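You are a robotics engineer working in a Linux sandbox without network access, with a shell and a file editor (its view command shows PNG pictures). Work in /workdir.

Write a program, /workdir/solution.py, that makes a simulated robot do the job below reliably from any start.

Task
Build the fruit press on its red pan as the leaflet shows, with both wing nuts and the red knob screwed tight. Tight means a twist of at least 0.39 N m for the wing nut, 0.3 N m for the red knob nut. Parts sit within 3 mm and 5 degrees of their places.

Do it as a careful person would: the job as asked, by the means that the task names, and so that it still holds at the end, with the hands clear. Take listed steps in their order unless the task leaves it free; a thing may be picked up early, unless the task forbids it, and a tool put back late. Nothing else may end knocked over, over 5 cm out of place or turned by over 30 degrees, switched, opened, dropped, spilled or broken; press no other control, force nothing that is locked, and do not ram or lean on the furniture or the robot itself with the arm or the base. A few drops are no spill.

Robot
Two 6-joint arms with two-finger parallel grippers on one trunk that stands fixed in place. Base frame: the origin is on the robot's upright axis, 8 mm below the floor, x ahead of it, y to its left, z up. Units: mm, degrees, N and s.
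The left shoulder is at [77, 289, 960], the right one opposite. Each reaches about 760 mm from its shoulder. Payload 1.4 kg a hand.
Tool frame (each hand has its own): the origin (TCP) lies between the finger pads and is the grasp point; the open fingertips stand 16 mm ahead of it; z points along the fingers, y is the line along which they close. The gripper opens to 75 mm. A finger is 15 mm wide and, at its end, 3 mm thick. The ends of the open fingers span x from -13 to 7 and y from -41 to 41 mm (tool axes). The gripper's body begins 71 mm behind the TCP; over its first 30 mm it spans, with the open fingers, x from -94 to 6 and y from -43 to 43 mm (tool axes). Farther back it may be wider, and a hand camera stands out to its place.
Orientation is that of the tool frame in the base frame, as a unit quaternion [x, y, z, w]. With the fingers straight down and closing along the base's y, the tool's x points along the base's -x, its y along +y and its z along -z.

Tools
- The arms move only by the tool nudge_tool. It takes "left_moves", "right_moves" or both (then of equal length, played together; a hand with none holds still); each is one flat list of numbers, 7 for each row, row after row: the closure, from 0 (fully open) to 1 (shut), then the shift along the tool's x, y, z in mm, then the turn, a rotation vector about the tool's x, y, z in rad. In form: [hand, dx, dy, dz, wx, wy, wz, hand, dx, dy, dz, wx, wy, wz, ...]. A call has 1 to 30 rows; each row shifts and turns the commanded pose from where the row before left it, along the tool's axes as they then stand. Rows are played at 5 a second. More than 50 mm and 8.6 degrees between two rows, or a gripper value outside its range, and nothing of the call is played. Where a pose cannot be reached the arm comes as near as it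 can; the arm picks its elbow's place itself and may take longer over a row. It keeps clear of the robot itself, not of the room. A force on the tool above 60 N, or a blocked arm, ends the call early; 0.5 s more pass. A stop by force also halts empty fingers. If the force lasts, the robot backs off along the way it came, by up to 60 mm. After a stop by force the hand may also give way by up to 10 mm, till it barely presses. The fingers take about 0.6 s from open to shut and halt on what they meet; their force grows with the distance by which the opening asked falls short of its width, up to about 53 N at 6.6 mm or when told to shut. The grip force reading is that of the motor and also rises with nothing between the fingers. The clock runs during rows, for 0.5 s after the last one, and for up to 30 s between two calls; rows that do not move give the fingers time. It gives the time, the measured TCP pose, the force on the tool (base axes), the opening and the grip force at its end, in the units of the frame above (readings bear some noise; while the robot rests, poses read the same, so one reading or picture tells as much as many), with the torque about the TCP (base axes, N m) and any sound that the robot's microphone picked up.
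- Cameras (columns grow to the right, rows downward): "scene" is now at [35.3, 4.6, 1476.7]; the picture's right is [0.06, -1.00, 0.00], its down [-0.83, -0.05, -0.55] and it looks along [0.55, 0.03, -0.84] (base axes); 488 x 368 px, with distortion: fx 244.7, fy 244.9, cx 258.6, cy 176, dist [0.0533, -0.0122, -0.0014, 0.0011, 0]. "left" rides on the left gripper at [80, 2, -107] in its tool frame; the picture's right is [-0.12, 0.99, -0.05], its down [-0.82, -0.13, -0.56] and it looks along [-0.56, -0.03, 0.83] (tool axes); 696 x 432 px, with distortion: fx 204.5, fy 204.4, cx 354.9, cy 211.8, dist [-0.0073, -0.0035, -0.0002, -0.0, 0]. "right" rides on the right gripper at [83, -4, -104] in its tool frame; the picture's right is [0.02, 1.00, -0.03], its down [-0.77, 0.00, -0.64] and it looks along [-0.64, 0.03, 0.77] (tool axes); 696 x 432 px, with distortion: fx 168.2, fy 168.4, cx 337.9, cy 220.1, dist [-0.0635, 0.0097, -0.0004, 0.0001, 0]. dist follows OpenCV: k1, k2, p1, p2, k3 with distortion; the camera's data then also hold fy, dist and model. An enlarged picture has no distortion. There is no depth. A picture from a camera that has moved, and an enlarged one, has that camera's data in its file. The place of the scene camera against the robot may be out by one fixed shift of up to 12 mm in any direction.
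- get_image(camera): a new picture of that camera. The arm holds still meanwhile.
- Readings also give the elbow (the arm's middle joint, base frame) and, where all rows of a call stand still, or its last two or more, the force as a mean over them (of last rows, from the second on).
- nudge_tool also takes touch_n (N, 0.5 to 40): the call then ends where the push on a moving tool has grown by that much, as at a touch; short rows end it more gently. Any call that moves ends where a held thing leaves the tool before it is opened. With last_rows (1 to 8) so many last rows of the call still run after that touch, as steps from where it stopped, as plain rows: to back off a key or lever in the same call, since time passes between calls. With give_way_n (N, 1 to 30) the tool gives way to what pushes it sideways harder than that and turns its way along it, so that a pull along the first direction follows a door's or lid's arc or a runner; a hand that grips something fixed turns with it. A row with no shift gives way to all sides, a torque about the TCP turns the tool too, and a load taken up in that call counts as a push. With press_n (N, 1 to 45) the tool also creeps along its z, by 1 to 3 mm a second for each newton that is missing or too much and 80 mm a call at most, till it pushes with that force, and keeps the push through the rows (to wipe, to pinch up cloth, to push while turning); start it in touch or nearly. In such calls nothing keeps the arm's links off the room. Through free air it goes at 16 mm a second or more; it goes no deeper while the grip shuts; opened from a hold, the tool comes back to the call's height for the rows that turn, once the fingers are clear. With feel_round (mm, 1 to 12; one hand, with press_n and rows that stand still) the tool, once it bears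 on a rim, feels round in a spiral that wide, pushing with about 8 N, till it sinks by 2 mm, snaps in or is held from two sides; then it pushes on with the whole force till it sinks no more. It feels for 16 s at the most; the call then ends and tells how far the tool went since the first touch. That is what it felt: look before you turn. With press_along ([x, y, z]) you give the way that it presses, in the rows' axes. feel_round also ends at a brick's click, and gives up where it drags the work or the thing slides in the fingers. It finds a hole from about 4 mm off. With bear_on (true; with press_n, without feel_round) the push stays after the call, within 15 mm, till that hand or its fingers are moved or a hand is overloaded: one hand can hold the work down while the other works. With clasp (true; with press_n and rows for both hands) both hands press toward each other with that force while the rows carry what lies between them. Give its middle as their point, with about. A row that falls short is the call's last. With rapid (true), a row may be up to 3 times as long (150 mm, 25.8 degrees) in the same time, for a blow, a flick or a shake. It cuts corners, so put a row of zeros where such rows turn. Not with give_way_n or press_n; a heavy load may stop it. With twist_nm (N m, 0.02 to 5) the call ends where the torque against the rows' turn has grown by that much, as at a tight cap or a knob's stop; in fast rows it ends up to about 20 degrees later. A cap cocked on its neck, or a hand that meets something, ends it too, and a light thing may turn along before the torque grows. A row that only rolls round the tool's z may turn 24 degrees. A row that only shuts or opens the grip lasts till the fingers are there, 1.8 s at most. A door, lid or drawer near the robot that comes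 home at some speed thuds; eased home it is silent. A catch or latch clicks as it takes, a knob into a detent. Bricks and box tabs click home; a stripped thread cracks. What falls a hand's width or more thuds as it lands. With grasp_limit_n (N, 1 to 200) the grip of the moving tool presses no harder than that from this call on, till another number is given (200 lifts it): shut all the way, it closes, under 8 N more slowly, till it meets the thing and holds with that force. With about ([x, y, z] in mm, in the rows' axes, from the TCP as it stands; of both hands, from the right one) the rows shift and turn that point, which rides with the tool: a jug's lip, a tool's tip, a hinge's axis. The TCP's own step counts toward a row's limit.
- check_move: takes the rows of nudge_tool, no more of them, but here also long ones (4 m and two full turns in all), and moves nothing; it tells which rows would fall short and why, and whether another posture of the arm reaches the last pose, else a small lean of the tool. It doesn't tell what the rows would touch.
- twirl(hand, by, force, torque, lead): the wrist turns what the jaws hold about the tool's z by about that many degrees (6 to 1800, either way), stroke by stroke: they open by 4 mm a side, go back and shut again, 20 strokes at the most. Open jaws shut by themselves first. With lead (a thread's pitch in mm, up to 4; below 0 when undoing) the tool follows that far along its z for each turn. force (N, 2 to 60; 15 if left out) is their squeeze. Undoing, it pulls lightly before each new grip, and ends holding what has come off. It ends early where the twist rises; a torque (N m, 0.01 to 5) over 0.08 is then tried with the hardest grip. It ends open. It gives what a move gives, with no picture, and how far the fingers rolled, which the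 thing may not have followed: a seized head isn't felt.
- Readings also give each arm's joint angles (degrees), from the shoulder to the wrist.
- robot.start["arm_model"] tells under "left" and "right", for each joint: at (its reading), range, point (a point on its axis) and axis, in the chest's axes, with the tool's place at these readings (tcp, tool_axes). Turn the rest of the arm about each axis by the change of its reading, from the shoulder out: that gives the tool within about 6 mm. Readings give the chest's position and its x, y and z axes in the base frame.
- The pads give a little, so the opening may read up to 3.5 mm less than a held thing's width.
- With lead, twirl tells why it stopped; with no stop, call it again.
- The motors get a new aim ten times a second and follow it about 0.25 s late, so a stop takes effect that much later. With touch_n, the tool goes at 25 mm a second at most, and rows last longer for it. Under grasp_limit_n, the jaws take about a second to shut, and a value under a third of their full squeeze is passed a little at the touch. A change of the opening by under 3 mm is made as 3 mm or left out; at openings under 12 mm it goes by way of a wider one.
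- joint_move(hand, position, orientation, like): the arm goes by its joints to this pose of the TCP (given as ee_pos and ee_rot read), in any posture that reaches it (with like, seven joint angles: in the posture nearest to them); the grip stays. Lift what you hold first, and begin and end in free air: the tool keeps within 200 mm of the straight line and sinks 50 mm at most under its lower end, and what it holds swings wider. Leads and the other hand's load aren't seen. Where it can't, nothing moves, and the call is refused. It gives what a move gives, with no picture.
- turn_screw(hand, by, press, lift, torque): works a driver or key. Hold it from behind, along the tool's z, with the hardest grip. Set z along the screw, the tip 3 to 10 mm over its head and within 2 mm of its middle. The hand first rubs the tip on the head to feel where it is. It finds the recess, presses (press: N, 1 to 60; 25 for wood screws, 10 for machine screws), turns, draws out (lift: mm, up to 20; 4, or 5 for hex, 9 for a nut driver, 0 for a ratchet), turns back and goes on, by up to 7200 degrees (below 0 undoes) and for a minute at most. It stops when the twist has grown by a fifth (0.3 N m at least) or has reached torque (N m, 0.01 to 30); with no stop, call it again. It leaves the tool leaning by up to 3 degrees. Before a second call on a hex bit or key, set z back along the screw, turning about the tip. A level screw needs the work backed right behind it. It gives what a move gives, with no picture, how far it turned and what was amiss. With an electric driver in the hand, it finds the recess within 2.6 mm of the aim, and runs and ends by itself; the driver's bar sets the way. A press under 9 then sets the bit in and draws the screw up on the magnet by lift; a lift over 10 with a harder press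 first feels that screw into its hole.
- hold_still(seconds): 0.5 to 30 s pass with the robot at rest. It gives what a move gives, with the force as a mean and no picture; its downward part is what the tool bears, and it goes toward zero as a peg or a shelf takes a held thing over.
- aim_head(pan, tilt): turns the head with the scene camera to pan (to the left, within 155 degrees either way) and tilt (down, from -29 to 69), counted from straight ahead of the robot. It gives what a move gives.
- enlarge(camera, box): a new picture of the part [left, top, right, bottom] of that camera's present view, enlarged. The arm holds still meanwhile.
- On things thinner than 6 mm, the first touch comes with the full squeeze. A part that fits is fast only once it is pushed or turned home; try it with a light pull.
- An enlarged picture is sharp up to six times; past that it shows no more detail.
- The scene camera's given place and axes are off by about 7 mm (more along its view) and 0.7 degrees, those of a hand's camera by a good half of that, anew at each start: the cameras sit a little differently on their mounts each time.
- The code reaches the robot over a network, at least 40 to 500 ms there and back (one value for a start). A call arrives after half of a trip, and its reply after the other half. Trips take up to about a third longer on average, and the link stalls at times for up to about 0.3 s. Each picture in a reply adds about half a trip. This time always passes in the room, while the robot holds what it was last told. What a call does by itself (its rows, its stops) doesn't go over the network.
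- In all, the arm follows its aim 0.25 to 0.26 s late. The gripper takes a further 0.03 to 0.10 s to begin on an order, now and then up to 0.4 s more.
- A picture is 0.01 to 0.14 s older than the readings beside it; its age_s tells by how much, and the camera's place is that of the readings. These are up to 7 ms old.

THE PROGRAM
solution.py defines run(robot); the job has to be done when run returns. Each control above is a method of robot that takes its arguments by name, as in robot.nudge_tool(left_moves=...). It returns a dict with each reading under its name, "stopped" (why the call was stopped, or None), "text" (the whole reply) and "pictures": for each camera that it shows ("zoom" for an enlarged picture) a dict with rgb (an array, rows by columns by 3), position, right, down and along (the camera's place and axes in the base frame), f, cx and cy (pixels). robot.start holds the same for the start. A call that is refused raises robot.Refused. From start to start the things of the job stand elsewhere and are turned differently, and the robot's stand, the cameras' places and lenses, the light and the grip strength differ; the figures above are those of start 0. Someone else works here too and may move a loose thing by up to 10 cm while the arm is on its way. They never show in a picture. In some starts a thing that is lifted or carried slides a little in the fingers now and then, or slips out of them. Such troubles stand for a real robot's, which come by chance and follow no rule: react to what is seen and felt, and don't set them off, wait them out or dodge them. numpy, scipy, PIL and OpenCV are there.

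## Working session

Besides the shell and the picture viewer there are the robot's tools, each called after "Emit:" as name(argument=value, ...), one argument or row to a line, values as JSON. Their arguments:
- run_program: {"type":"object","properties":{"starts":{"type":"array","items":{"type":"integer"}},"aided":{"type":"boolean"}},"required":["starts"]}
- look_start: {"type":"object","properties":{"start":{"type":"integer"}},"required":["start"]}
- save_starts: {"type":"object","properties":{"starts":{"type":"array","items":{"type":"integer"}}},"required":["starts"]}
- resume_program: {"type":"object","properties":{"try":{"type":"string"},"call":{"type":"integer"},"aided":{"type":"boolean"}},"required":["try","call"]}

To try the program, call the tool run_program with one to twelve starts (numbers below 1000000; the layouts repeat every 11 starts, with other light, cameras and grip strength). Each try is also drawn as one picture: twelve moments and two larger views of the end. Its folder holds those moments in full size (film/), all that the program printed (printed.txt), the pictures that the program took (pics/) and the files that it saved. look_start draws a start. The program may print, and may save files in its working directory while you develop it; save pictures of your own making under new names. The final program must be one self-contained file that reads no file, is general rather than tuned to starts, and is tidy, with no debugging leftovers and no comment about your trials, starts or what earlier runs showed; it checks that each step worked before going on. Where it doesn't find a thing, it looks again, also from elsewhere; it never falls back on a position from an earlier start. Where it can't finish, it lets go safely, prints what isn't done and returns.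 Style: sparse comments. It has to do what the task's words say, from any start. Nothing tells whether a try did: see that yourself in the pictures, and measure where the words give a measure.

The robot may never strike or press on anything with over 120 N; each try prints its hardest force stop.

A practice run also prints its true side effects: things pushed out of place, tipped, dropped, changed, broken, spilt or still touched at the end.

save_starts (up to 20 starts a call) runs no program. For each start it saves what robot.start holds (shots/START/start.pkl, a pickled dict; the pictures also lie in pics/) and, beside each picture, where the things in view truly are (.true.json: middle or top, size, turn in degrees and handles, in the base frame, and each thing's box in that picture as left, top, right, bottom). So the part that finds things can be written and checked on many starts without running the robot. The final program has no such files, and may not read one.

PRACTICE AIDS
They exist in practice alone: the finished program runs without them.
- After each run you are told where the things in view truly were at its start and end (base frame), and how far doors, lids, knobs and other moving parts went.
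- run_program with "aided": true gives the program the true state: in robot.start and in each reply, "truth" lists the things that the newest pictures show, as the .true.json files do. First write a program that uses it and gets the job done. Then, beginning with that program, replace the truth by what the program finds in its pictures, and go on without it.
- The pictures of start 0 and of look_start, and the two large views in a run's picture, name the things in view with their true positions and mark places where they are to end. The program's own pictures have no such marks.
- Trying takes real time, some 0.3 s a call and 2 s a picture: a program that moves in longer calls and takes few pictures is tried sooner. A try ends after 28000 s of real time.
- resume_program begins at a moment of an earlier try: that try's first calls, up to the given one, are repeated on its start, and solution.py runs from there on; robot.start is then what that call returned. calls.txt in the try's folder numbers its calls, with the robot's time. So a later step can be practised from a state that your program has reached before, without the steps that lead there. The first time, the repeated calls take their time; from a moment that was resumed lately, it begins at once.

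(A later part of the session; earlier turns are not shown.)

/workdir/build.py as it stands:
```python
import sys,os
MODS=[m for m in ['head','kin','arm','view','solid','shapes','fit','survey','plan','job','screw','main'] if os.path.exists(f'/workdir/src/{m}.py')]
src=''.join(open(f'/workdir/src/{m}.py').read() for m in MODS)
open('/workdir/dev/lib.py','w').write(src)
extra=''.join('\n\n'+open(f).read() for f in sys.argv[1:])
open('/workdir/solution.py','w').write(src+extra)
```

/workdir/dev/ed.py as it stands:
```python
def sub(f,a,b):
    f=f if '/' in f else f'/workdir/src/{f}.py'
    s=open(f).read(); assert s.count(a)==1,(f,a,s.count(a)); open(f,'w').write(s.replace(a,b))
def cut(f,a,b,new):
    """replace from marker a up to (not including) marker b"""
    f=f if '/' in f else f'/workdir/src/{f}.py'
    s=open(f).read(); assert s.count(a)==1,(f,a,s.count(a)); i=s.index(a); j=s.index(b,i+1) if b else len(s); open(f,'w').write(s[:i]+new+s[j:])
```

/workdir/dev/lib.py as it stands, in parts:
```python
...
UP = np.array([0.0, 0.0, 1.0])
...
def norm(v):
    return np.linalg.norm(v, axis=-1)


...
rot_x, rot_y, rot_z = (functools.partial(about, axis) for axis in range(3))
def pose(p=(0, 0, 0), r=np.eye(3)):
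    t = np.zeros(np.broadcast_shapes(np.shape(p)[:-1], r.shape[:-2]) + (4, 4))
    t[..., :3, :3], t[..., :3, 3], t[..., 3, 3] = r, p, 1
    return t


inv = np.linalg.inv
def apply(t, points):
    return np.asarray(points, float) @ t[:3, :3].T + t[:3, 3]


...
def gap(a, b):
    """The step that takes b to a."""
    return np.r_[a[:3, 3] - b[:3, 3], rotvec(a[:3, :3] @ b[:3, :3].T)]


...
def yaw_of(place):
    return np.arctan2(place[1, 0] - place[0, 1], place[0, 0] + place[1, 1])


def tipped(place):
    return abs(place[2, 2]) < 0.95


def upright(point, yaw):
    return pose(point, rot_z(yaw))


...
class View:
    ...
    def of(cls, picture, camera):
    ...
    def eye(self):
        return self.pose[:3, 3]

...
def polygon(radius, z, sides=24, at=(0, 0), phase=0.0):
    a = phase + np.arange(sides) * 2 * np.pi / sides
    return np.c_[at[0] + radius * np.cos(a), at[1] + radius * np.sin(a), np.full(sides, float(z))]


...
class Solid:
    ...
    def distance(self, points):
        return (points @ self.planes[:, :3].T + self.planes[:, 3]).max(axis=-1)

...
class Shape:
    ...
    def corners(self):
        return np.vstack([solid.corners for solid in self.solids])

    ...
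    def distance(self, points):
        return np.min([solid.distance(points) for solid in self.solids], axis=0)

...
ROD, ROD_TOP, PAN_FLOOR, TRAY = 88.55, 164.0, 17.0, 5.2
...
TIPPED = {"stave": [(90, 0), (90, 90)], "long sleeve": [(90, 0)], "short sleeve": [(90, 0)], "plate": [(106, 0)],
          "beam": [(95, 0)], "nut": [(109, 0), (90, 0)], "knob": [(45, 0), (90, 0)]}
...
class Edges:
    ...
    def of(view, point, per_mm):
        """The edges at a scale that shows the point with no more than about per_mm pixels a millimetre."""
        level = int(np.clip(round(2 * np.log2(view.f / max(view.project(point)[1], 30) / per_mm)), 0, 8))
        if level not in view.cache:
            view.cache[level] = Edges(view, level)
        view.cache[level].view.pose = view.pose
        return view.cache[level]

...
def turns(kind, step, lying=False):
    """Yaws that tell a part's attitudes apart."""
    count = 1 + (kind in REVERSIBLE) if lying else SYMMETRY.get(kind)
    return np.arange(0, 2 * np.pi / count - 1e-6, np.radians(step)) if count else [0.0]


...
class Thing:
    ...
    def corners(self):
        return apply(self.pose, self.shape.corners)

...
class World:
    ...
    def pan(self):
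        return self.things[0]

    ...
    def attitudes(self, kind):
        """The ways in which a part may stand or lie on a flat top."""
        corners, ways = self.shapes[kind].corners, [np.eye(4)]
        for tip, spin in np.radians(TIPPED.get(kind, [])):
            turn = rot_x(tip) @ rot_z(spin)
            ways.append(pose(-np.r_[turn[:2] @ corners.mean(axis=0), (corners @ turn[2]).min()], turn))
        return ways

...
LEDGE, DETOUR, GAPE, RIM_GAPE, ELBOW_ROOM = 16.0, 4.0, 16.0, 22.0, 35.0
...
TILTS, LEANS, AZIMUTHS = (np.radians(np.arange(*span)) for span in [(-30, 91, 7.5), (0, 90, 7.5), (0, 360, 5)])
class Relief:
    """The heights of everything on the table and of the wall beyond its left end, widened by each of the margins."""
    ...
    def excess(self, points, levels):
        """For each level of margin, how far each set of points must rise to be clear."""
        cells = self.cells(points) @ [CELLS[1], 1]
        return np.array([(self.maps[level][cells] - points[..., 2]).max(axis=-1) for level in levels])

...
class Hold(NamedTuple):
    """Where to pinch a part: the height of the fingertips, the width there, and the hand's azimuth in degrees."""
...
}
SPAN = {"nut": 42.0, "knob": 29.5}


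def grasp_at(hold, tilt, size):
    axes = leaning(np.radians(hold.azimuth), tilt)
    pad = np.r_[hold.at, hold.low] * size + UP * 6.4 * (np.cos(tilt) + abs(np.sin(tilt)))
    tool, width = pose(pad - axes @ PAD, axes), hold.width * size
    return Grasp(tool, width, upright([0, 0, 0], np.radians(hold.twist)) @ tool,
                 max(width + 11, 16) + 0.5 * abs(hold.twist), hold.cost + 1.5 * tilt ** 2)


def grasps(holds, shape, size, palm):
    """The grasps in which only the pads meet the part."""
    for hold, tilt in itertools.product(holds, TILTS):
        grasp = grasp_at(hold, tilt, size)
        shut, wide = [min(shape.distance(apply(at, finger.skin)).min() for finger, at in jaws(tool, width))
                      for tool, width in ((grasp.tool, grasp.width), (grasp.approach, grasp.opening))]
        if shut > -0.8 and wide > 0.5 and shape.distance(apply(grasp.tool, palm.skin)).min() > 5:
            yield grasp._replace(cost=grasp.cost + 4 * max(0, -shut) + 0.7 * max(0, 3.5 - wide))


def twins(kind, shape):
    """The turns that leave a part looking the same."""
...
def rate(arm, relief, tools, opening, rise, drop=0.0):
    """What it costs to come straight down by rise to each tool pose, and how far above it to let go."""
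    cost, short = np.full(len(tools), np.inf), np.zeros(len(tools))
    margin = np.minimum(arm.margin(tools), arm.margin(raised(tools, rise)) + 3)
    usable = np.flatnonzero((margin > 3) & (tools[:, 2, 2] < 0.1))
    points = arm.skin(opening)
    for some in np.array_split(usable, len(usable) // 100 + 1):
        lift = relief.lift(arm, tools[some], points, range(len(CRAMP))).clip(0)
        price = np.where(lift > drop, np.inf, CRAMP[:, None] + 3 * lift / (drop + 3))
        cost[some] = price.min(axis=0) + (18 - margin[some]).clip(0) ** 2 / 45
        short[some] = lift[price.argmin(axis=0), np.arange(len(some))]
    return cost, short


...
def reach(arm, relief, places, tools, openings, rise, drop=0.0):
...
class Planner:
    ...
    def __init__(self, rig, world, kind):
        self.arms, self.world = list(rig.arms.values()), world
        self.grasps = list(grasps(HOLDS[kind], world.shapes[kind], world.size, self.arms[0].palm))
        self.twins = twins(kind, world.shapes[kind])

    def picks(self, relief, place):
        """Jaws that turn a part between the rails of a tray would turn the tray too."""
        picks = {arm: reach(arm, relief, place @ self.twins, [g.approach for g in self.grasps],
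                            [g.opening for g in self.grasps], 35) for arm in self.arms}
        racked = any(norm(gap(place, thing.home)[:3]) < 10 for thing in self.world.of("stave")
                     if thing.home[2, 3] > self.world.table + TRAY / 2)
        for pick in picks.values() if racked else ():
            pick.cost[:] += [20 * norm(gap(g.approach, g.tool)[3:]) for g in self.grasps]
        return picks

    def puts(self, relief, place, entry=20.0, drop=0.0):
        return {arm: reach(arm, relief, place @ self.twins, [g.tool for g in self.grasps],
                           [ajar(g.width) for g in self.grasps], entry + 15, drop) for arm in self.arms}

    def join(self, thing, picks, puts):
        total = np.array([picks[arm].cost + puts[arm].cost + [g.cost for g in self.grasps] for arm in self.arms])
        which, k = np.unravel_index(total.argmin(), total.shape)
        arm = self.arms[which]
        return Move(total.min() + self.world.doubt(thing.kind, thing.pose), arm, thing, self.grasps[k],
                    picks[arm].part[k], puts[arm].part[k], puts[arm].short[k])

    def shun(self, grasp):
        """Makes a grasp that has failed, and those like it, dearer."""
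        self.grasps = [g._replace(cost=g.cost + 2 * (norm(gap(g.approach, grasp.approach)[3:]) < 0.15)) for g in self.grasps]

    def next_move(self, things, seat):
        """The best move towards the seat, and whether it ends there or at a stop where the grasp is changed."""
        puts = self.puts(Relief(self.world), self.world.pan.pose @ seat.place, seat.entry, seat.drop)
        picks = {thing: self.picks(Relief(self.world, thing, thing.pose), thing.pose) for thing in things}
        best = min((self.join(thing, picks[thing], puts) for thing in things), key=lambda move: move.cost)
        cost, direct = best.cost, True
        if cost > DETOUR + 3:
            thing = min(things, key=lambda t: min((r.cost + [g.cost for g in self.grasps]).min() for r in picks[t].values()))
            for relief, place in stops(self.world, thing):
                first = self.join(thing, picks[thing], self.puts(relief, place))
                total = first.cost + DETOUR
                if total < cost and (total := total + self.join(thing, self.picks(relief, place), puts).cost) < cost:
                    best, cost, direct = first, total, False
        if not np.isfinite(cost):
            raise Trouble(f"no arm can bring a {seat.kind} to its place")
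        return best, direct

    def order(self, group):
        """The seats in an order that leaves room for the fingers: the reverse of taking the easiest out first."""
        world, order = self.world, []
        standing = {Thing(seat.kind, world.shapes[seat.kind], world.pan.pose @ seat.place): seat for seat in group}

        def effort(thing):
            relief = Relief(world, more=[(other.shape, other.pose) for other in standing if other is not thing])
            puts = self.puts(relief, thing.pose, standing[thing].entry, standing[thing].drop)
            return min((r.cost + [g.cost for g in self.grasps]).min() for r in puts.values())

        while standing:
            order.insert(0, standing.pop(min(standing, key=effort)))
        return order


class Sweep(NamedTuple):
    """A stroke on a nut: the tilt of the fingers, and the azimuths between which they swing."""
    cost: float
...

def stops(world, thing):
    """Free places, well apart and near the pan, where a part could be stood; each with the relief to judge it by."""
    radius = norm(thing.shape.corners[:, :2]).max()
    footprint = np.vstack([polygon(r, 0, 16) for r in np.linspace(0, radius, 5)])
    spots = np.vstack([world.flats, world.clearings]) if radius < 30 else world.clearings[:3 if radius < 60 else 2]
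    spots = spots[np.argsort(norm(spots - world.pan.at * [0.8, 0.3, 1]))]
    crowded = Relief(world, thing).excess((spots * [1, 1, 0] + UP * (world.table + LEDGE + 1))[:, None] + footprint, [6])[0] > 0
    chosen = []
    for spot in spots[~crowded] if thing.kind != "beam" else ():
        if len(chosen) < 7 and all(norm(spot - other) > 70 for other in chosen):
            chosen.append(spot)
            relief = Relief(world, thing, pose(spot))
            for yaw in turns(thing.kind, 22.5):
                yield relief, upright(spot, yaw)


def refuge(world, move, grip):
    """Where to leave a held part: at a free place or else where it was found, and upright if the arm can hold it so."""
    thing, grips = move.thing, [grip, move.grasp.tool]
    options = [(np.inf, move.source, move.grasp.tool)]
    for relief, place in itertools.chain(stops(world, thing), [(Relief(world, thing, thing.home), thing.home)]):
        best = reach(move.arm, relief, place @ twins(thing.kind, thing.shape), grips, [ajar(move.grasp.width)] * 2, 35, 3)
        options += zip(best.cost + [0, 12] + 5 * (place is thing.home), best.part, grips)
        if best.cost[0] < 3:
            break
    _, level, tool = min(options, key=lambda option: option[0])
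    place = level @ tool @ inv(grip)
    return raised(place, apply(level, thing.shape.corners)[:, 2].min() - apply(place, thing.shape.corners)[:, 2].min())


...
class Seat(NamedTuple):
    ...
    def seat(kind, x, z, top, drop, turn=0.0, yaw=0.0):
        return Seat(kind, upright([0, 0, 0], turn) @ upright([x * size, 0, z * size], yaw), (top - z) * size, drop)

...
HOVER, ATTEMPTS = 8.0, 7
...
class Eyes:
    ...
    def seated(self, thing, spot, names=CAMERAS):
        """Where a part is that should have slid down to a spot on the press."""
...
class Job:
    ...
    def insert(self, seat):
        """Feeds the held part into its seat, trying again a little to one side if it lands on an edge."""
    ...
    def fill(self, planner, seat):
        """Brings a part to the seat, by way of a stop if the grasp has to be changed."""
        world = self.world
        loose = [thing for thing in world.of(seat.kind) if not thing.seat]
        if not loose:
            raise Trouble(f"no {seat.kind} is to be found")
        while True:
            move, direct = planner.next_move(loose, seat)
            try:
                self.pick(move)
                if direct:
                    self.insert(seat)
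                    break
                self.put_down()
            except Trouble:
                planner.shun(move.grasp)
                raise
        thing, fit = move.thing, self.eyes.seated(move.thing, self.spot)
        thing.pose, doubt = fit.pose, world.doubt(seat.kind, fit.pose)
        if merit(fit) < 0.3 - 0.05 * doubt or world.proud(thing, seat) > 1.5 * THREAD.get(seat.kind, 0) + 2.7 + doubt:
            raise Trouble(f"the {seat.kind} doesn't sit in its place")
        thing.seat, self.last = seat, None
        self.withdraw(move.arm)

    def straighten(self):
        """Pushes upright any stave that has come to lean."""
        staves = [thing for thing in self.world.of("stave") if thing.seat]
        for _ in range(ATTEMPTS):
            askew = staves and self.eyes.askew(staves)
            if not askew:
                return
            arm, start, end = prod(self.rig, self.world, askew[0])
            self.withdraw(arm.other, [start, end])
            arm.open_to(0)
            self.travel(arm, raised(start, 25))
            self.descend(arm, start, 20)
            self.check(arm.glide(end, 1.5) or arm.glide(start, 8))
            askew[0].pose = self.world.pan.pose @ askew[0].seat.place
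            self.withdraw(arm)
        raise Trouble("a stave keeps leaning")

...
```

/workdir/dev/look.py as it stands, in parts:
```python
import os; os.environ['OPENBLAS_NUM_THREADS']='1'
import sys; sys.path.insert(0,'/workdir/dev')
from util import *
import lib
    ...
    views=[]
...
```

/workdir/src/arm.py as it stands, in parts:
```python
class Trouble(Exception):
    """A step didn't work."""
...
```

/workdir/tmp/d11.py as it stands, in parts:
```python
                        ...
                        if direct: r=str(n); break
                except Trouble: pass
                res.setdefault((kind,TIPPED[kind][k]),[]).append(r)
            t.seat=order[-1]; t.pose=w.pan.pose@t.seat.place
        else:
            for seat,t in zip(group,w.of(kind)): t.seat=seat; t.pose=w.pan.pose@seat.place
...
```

```bash
cd /workdir && python3 - <<'EOF'
import sys; sys.path.insert(0,'dev')
from ed import *
sub('/workdir/tmp/d11.py',"                except Trouble: pass\n","""                except Trouble:
                    pk=P.picks(Relief(w,t,t.pose),t.pose); n=sum(np.isfinite(x.cost).sum() for x in pk.values()); r='P' if n else 'F'
                    if os.environ.get('V'): print(L,kind,TIPPED[kind][k],t.corners().mean(0)[:2],'axis az %.0f'%np.degrees(np.arctan2(t.pose[1,2],t.pose[0,2])),'picks',n,'gap %.0f %s'%min((o.shape.distance(apply(inv(o.pose)@t.pose,t.shape.skin)).min(),o.kind) for o in w.things if o is not t))
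""")
EOF
(V=1 timeout 550 python3 tmp/d11.py 1 0 1 2 > tmp/o1.txt 2>&1 &); V=1 timeout 550 python3 tmp/d11.py 2 3 4 6 > tmp/o2.txt 2>&1; sleep 20; cat tmp/o1.txt tmp/o2.txt | grep -v "^(" | sort -k2,2 | cut -c1-100
```

```text
0 beam (95, 0) [386.7  56.2] axis az 171 picks 0 gap 17 knob
1 beam (95, 0) [ 225.8 -166. ] axis az -167 picks 0 gap 14 knob
1 beam (95, 0) [239.6 -63.5] axis az 146 picks 0 gap 11 nut
2 beam (95, 0) [ 366.  -166.4] axis az 22 picks 0 gap 8 pan
2 beam (95, 0) [ 397.5 -243.3] axis az -133 picks 0 gap 16 pan
3 beam (95, 0) [386.5 149. ] axis az -163 picks 0 gap 10 nut
4 beam (95, 0) [279.3 -99.6] axis az -158 picks 0 gap 10 nut
4 beam (95, 0) [308.6 -86.9] axis az -158 picks 0 gap 4 pan
6 beam (95, 0) [ 421.2 -171.4] axis az -26 picks 0 gap -9 pan
6 beam (95, 0) [229.  -85.2] axis az -162 picks 0 gap 10 nut
6 beam (95, 0) [268.4 -48.7] axis az -176 picks 0 gap 6 nut
1 knob (45, 0) [211.2 -86.2] axis az -179 picks 0 gap 69 pan
2 knob (90, 0) [ 349.9 -151.6] axis az -10 picks 0 gap 41 pan
6 knob (90, 0) [ 217.  -176.6] axis az -165 picks 0 gap 89 pan
6 knob (90, 0) [ 244.6 -119.2] axis az 172 picks 0 gap 63 pan
0 long sleeve (90, 0) [476.5 -55.1] axis az 4 picks 0 gap 20 pan
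3 long sleeve (90, 0) [478.9 -38.5] axis az -140 picks 0 gap 29 pan
4 long sleeve (90, 0) [ 303.9 -194.2] axis az 8 picks 0 gap 10 beam
0 nut (109, 0) [345.3 118.1] axis az -63 picks 0 gap 46 knob
0 nut (109, 0) [461.6 183.7] axis az 174 picks 0 gap 30 pan
1 nut (109, 0) [ 266.6 -210. ] axis az 17 picks 0 gap 15 pan
1 nut (90, 0) [ 250.9 -197.8] axis az 150 picks 0 gap 26 pan
1 nut (90, 0) [ 252.4 -205.4] axis az 98 picks 3 gap 20 pan
2 nut (109, 0) [ 292. -204.] axis az -85 picks 0 gap 39 knob
2 nut (109, 0) [ 330.6 -239. ] axis az 143 picks 0 gap 75 knob
2 nut (109, 0) [ 380.6 -185.1] axis az 119 picks 0 gap 24 pan
3 nut (109, 0) [406.8 231. ] axis az 169 picks 0 gap 25 pan
3 nut (90, 0) [372.5 185.9] axis az -156 picks 0 gap 49 pan
4 nut (109, 0) [258.9 -46.3] axis az 59 picks 0 gap 13 knob
4 nut (90, 0) [315.  -58.9] axis az -5 picks 0 gap 20 pan
6 nut (109, 0) [ 341.7 -266.2] axis az 153 picks 0 gap 37 pan
6 nut (109, 0) [278.  -78.1] axis az 63 picks 0 gap 21 pan
0 plate (106, 0) [449.2 -79.2] axis az 169 picks 0 gap 8 beam
1 plate (106, 0) [ 238.3 -272.8] axis az 78 picks 0 gap 4 beam
3 plate (106, 0) [388.8 -56.2] axis az 42 picks 1 gap 27 beam
6 plate (106, 0) [ 209.9 -297.2] axis az -133 picks 0 gap 24 nut
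0 short sleeve (90, 0) [ 520.5 -124.5] axis az -131 picks 0 gap 49 pan
0 short sleeve (90, 0) [ 529.7 -147. ] axis az -26 picks 0 gap 70 pan
0 short sleeve (90, 0) [468.7  15.3] axis az 84 picks 0 gap 5 pan
1 short sleeve (90, 0) [ 277.  -333.1] axis az 36 picks 3 gap 39 pan
2 short sleeve (90, 0) [ 538.2 -302. ] axis az -21 picks 0 gap 47 pan
3 short sleeve (90, 0) [502.   -8.4] axis az -14 picks 0 gap 18 pan
0 stave (90, 0) [ 676.7 -176.8] axis az 55 picks 0 gap 99 pan
0 stave (90, 90) [ 606.8 -104.9] axis az 108 picks 2 gap 18 pan
0 stave (90, 90) [ 651.6 -207.8] axis az 85 picks 2 gap 90 pan
2 stave (90, 0) [ 474.4 -242.8] axis az -9 picks 0 gap 6 pan
2 stave (90, 90) [ 536.9 -306.4] axis az 139 picks 4 gap 46 pan
3 stave (90, 0) [ 690.7 -104. ] axis az -129 picks 0 gap 85 pan
3 stave (90, 90) [616.6 -11.7] axis az 156 picks 0 gap 4 pan
4 stave (90, 0) [ 556.  -212.9] axis az -135 picks 0 gap 32 pan
4 stave (90, 90) [ 532.8 -338.3] axis az -139 picks 5 gap 82 short sleeve
4 stave (90, 90) [ 639.9 -401.9] axis az -28 picks 0 gap 155 pan
6 stave (90, 0) [ 487.5 -227.6] axis az -141 picks 0 gap 4 pan
6 stave (90, 0) [ 512.8 -344.8] axis az -154 picks 1 gap 55 long sleeve
```

```bash
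cd /workdir && grep -n "def leaning" -A8 src/*.py; grep -n "def upright" -A4 src/*.py; grep -n "def yaw_of" -A4 src/*.py; python3 - <<'EOF'
import sys; sys.path.insert(0,'dev')
from ed import *
sub('plan','''SPAN = {"nut": 42.0, "knob": 29.5}
''','''SPAN = {"nut": 42.0, "knob": 29.5}
# For each way in which a part may lie: its width, and where along its axis to pinch it.
WAISTS = {"stave": [(31.6, (46, 66, 83)), (11, (46, 66, 83))], "long sleeve": [(17.5, (30, 50))],
          "short sleeve": [(17.5, (21, 32))], "plate": [(20.4, (50, 80, 108))], "beam": [(14.4, (35, 50))],
          "nut": [(42, (18,))] * 2, "knob": [(29.5, (12.6,))] * 2}
''')
sub('plan','''def grasps(holds, shape, size, palm):
    """The grasps in which only the pads meet the part."""
    for hold, tilt in itertools.product(holds, TILTS):
        grasp = grasp_at(hold, tilt, size)
''','''def lying_holds(attitude, width, heights):
    return [Hold(max(z - 7, 1.8), width, 2 + abs(twist) / 5, azimuth, (x, y), twist)
            for x, y, z in apply(attitude, np.outer(heights, UP)) for azimuth in (-90, 90) for twist in (-36, -18, 0, 18, 36)]


def grasps(holds, shape, size, palm, attitude=np.eye(4)):
    """The grasps in which only the pads meet the part."""
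    for hold, tilt in itertools.product(holds, TILTS):
        grasp = grasp_at(hold, tilt, size)
        grasp = grasp._replace(tool=inv(attitude) @ grasp.tool, approach=inv(attitude) @ grasp.approach)
''')
sub('plan','(tools[:, 2, 2] < 0.1))','(tools[:, 2, 2] < 0.1) & (np.abs(tools[:, 2, 1]) < 0.3))')
sub('plan','''        self.twins = twins(kind, world.shapes[kind])

''','''        self.twins, self.waists = twins(kind, world.shapes[kind]), zip(world.attitudes(kind)[1:], WAISTS.get(kind, ()))

    def allow_lying(self, thing):
        """Adds the grasps for a part that has fallen over."""
        size = self.world.size
        for attitude, waist in self.waists:
            holds = lying_holds(pose(attitude[:3, 3] / size, attitude[:3, :3]), *waist)
            self.grasps += grasps(holds, thing.shape, size, self.arms[0].palm, attitude)

''')
cut('plan','        """Jaws that turn a part between the rails','    def puts(','''        """The jaws can turn a part only about the upright, and between the rails of a tray they would turn the tray too."""
        approaches, tools = np.array([g.approach for g in self.grasps]), np.array([g.tool for g in self.grasps])
        picks = {arm: reach(arm, relief, place @ self.twins, approaches, [g.opening for g in self.grasps], 35) for arm in self.arms}
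        racked = any(norm(gap(place, thing.home)[:3]) < 10 for thing in self.world.of("stave")
                     if thing.home[2, 3] > self.world.table + TRAY / 2)
        for pick in picks.values():
            turn = (pick.part @ (tools - approaches))[:, :3, :3]
            pick.cost[:] += np.where(norm(turn[:, 2]) > 0.2, np.inf, 20 * racked * norm(turn[:, :, 1]))
        return picks

''')
cut('plan','    def next_move(self','    def order(self','''    def next_move(self, things, seat):
        """The best move towards the seat, and whether it ends there or at a stop where the grasp is changed."""
        fallen = [thing for thing in things if tipped(thing.pose)]
        if fallen:
            self.allow_lying(fallen[0])
        puts = self.puts(Relief(self.world), self.world.pan.pose @ seat.place, seat.entry, seat.drop)
        picks = {thing: self.picks(Relief(self.world, thing, thing.pose), thing.pose) for thing in things}
        best = min((self.join(thing, picks[thing], puts) for thing in things), key=lambda move: move.cost)
        cost, direct = best.cost, True
        thing = min(things, key=lambda t: min((r.cost + [g.cost for g in self.grasps]).min() for r in picks[t].values()))
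        for relief, place in stops(self.world, thing) if cost > DETOUR + 3 else ():
            first = self.join(thing, picks[thing], self.puts(relief, place))
            total = first.cost + DETOUR
            if total < cost and (total := total + self.join(thing, self.picks(relief, place), puts).cost) < cost:
                best, cost, direct = first, total, False
        if np.isinf(cost) and thing in fallen:
            (cost, best), direct = self.lay_anew(thing, picks[thing], puts), False
        if np.isinf(cost):
            raise Trouble(f"no arm can bring a {seat.kind} to its place")
        return best, direct

    def lay_anew(self, thing, picks, puts):
        """The cost and the move that lay a fallen part down so that it can next be stood up or seated."""
        options = [(np.inf, None)]
        for relief, place in stops(self.world, thing, thing.pose[:3, :3]):
            first = self.join(thing, picks, self.puts(relief, place))
            if first.cost < options[0][0]:
                foot = pose(np.r_[place[:2, 3], apply(place, thing.shape.corners)[:, 2].min()])
                again, ends = self.picks(relief, place), [puts, self.puts(relief, foot @ pose(r=rot_z(yaw_of(place))))]
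                options.append((first.cost + min(self.join(thing, again, end).cost for end in ends), first))
                options.sort(key=lambda option: option[0])
        return options[0]

''')
cut('plan','def stops(world, thing):','def refuge(','''def stops(world, thing, axes=np.eye(3)):
    """Free places, well apart and near the pan, where a part could be left; each with the relief to judge it by."""
    corners, lying = thing.shape.corners @ axes.T, tipped(axes)
    attitude = pose(-np.r_[corners[:, :2].mean(axis=0) * lying, corners[:, 2].min()], axes)
    radius = norm(apply(attitude, thing.shape.corners)[:, :2]).max()
    footprint = np.vstack([polygon(r, 0, 16) for r in np.linspace(0, radius, 5)])
    spots = np.vstack([world.flats, world.clearings]) if radius < 30 or lying else world.clearings[:3 if radius < 60 else 2]
    spots = spots[np.argsort(norm(spots - world.pan.at * [0.8, 0.3, 1]))]
    crowded = Relief(world, thing).excess((spots * [1, 1, 0] + UP * (world.table + LEDGE + 1))[:, None] + footprint, [6])[0] > 0
    chosen = []
    for spot in spots[~crowded] if lying or thing.kind != "beam" else ():
        if len(chosen) < 7 and all(norm(spot - other) > 70 for other in chosen):
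            chosen.append(spot)
            relief = Relief(world, thing, pose(spot) @ attitude)
            for yaw in turns(thing.kind, 30 if lying else 22.5, lying):
                yield relief, upright(spot, yaw) @ attitude


''')
sub('job','''        while True:
            move, direct''','''        for _ in range(ATTEMPTS):
            move, direct''')
sub('job','''                planner.shun(move.grasp)
                raise
''','''                planner.shun(move.grasp)
                raise
        else:
            raise Trouble(f"no grasp on the {seat.kind} lets it be put in")
''')
EOF
python3 build.py dev/hook.py tmp/t13.py; (V=1 timeout 570 python3 tmp/d11.py 1 0 1 2 > tmp/o1.txt 2>&1 &); time V=1 timeout 540 python3 tmp/d11.py 2 3 4 6 > tmp/o2.txt 2>&1; sleep 30; cat tmp/o1.txt tmp/o2.txt | sort -k2,2 | cut -c1-100
```

```text
src/kin.py:77:def leaning(azimuth, tilt):
src/kin.py-78-    """Tool axes with the fingers leaning by tilt towards azimuth and closing level."""
src/kin.py-79-    return rot_z(azimuth) @ rot_y(np.pi - tilt)
src/kin.py-80-
src/kin.py-81-
src/kin.py-82-UPPER, FORE, WRIST, REACH_Z, REACH_X = 264.0, 252.24, 74.0, 166.28, 44.02
src/kin.py-83-BEND = np.radians(103.76)
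src/kin.py-84-
src/kin.py-85-
src/kin.py:73:def upright(point, yaw):
src/kin.py-74-    return pose(point, rot_z(yaw))
src/kin.py-75-
src/kin.py-76-
src/kin.py-77-def leaning(azimuth, tilt):
src/kin.py:65:def yaw_of(place):
src/kin.py-66-    return np.arctan2(place[1, 0] - place[0, 1], place[0, 0] + place[1, 1])
src/kin.py-67-
src/kin.py-68-
src/kin.py-69-def tipped(place):
('plate', (106, 0)) 112112112
('plate', (106, 0)) 112222122
('nut', (109, 0)) 2111
('nut', (109, 0)) 21F111
('knob', (45, 0)) 11
('knob', (45, 0)) 1111111
('knob', (90, 0)) 11
('knob', (90, 0)) 1111221
('nut', (90, 0)) 11121
('nut', (90, 0)) 121
('stave', (90, 0)) 2221
('stave', (90, 0)) 22222
('stave', (90, 90)) 22222
('stave', (90, 90)) P222
('beam', (95, 0)) 1111112F2
('beam', (95, 0)) 111122112
6 beam (95, 0) [ 421.2 -171.4] axis az -26 picks 0 gap -9 pan
1 nut (109, 0) [ 266.6 -210. ] axis az 17 picks 0 gap 15 pan
('long sleeve', (90, 0)) 111111111
('long sleeve', (90, 0)) 111111111
('short sleeve', (90, 0)) 111111111
('short sleeve', (90, 0)) 111111111
0 stave (90, 90) [ 606.8 -104.9] axis az 108 picks 1 gap 18 pan
real	4m19.937s
user	4m18.234s
sys	0m0.588s
```

```bash
cd /workdir && wc -l src/*.py dev/hook.py tmp/t13.py solution.py && cat tmp/t13.py
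```

```text
   273 src/arm.py
   187 src/fit.py
    13 src/head.py
   421 src/job.py
   133 src/kin.py
    25 src/main.py
   495 src/plan.py
   150 src/screw.py
   144 src/shapes.py
   157 src/solid.py
   297 src/survey.py
   260 src/view.py
   120 dev/hook.py
    21 tmp/t13.py
  2700 solution.py
  5396 total
def run(robot):
    job=begin(robot); w=job.world
    try:
        if not w.things: job.persist(job.survey)
        else:
            if job.last or job.move: job.recover()
            job.stand_by(); job.persist(job.straighten)
        for group in seats(w.size):
            kind=group[0].kind; P=Planner(job.rig,w,kind); todo=[]
            for s in group:
                own=[t for t in w.of(kind) if t.seat and np.allclose(t.seat.place,s.place)]
                if not own: todo.append(s)
                elif kind in TIGHT and gap(own[0].pose,w.pan.pose@s.place)[2]>1.5: own[0].seat=s; job.persist(lambda: finish(job,P,s))
            for seat in P.order(todo): job.persist(lambda: finish(job,P,seat)); job.persist(job.straighten)
            if 'extra' in globals(): extra(job,kind)
        print('ALL DONE',SPY.n,SPY.t)
        job.free_hands()
    except Exception as e:
        log(traceback.format_exc()); print('FAILED',repr(e)); save(job)
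    if w.things:
        V=job.eyes.look(apply(w.pan.pose,w.press().corners)); keep('end',w.pan,Fit(w.pan.pose,0,0,1))
```

```bash
cd /workdir && (time timeout 500 python3 dev/tplan.py 0 5 8) 2>&1 | tail -30
```

```text
Traceback (most recent call last):
  File "/workdir/dev/tplan.py", line 14, in <module>
    n+=len(route(a,Relief(w),B(a),at[a],raised(m.source@m.grasp.approach,35),hand_points(a,m.grasp.opening)))
                             ~^^^
  File "/workdir/dev/tplan.py", line 5, in <lambda>
    rig,w=offline(s); out=[]; t0=time.time(); at={a:a.true_pose(mirrored(a,PARK)) for a in rig.arms.values()}; at={a:lookout(a,w) for a in at}; home=dict(at); B=lambda a:[o.balls(lookout(o,w,m)) for o in home if o is not a][0]; n=0
                                                                                                                                                                                   ~~~~~~~^^^^^^^
  File "/workdir/dev/lib.py", line 1923, in lookout
    ends = other.posture(drawn_in(other, raised(np.array(work), 150)))[0]
                                                ~~~~~~~~^^^^^^
ValueError: setting an array element with a sequence. The requested array has an inhomogeneous shape after 1 dimensions. The detected shape was (7,) + inhomogeneous part.

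real	0m1.669s
user	0m1.567s
sys	0m0.100s
```

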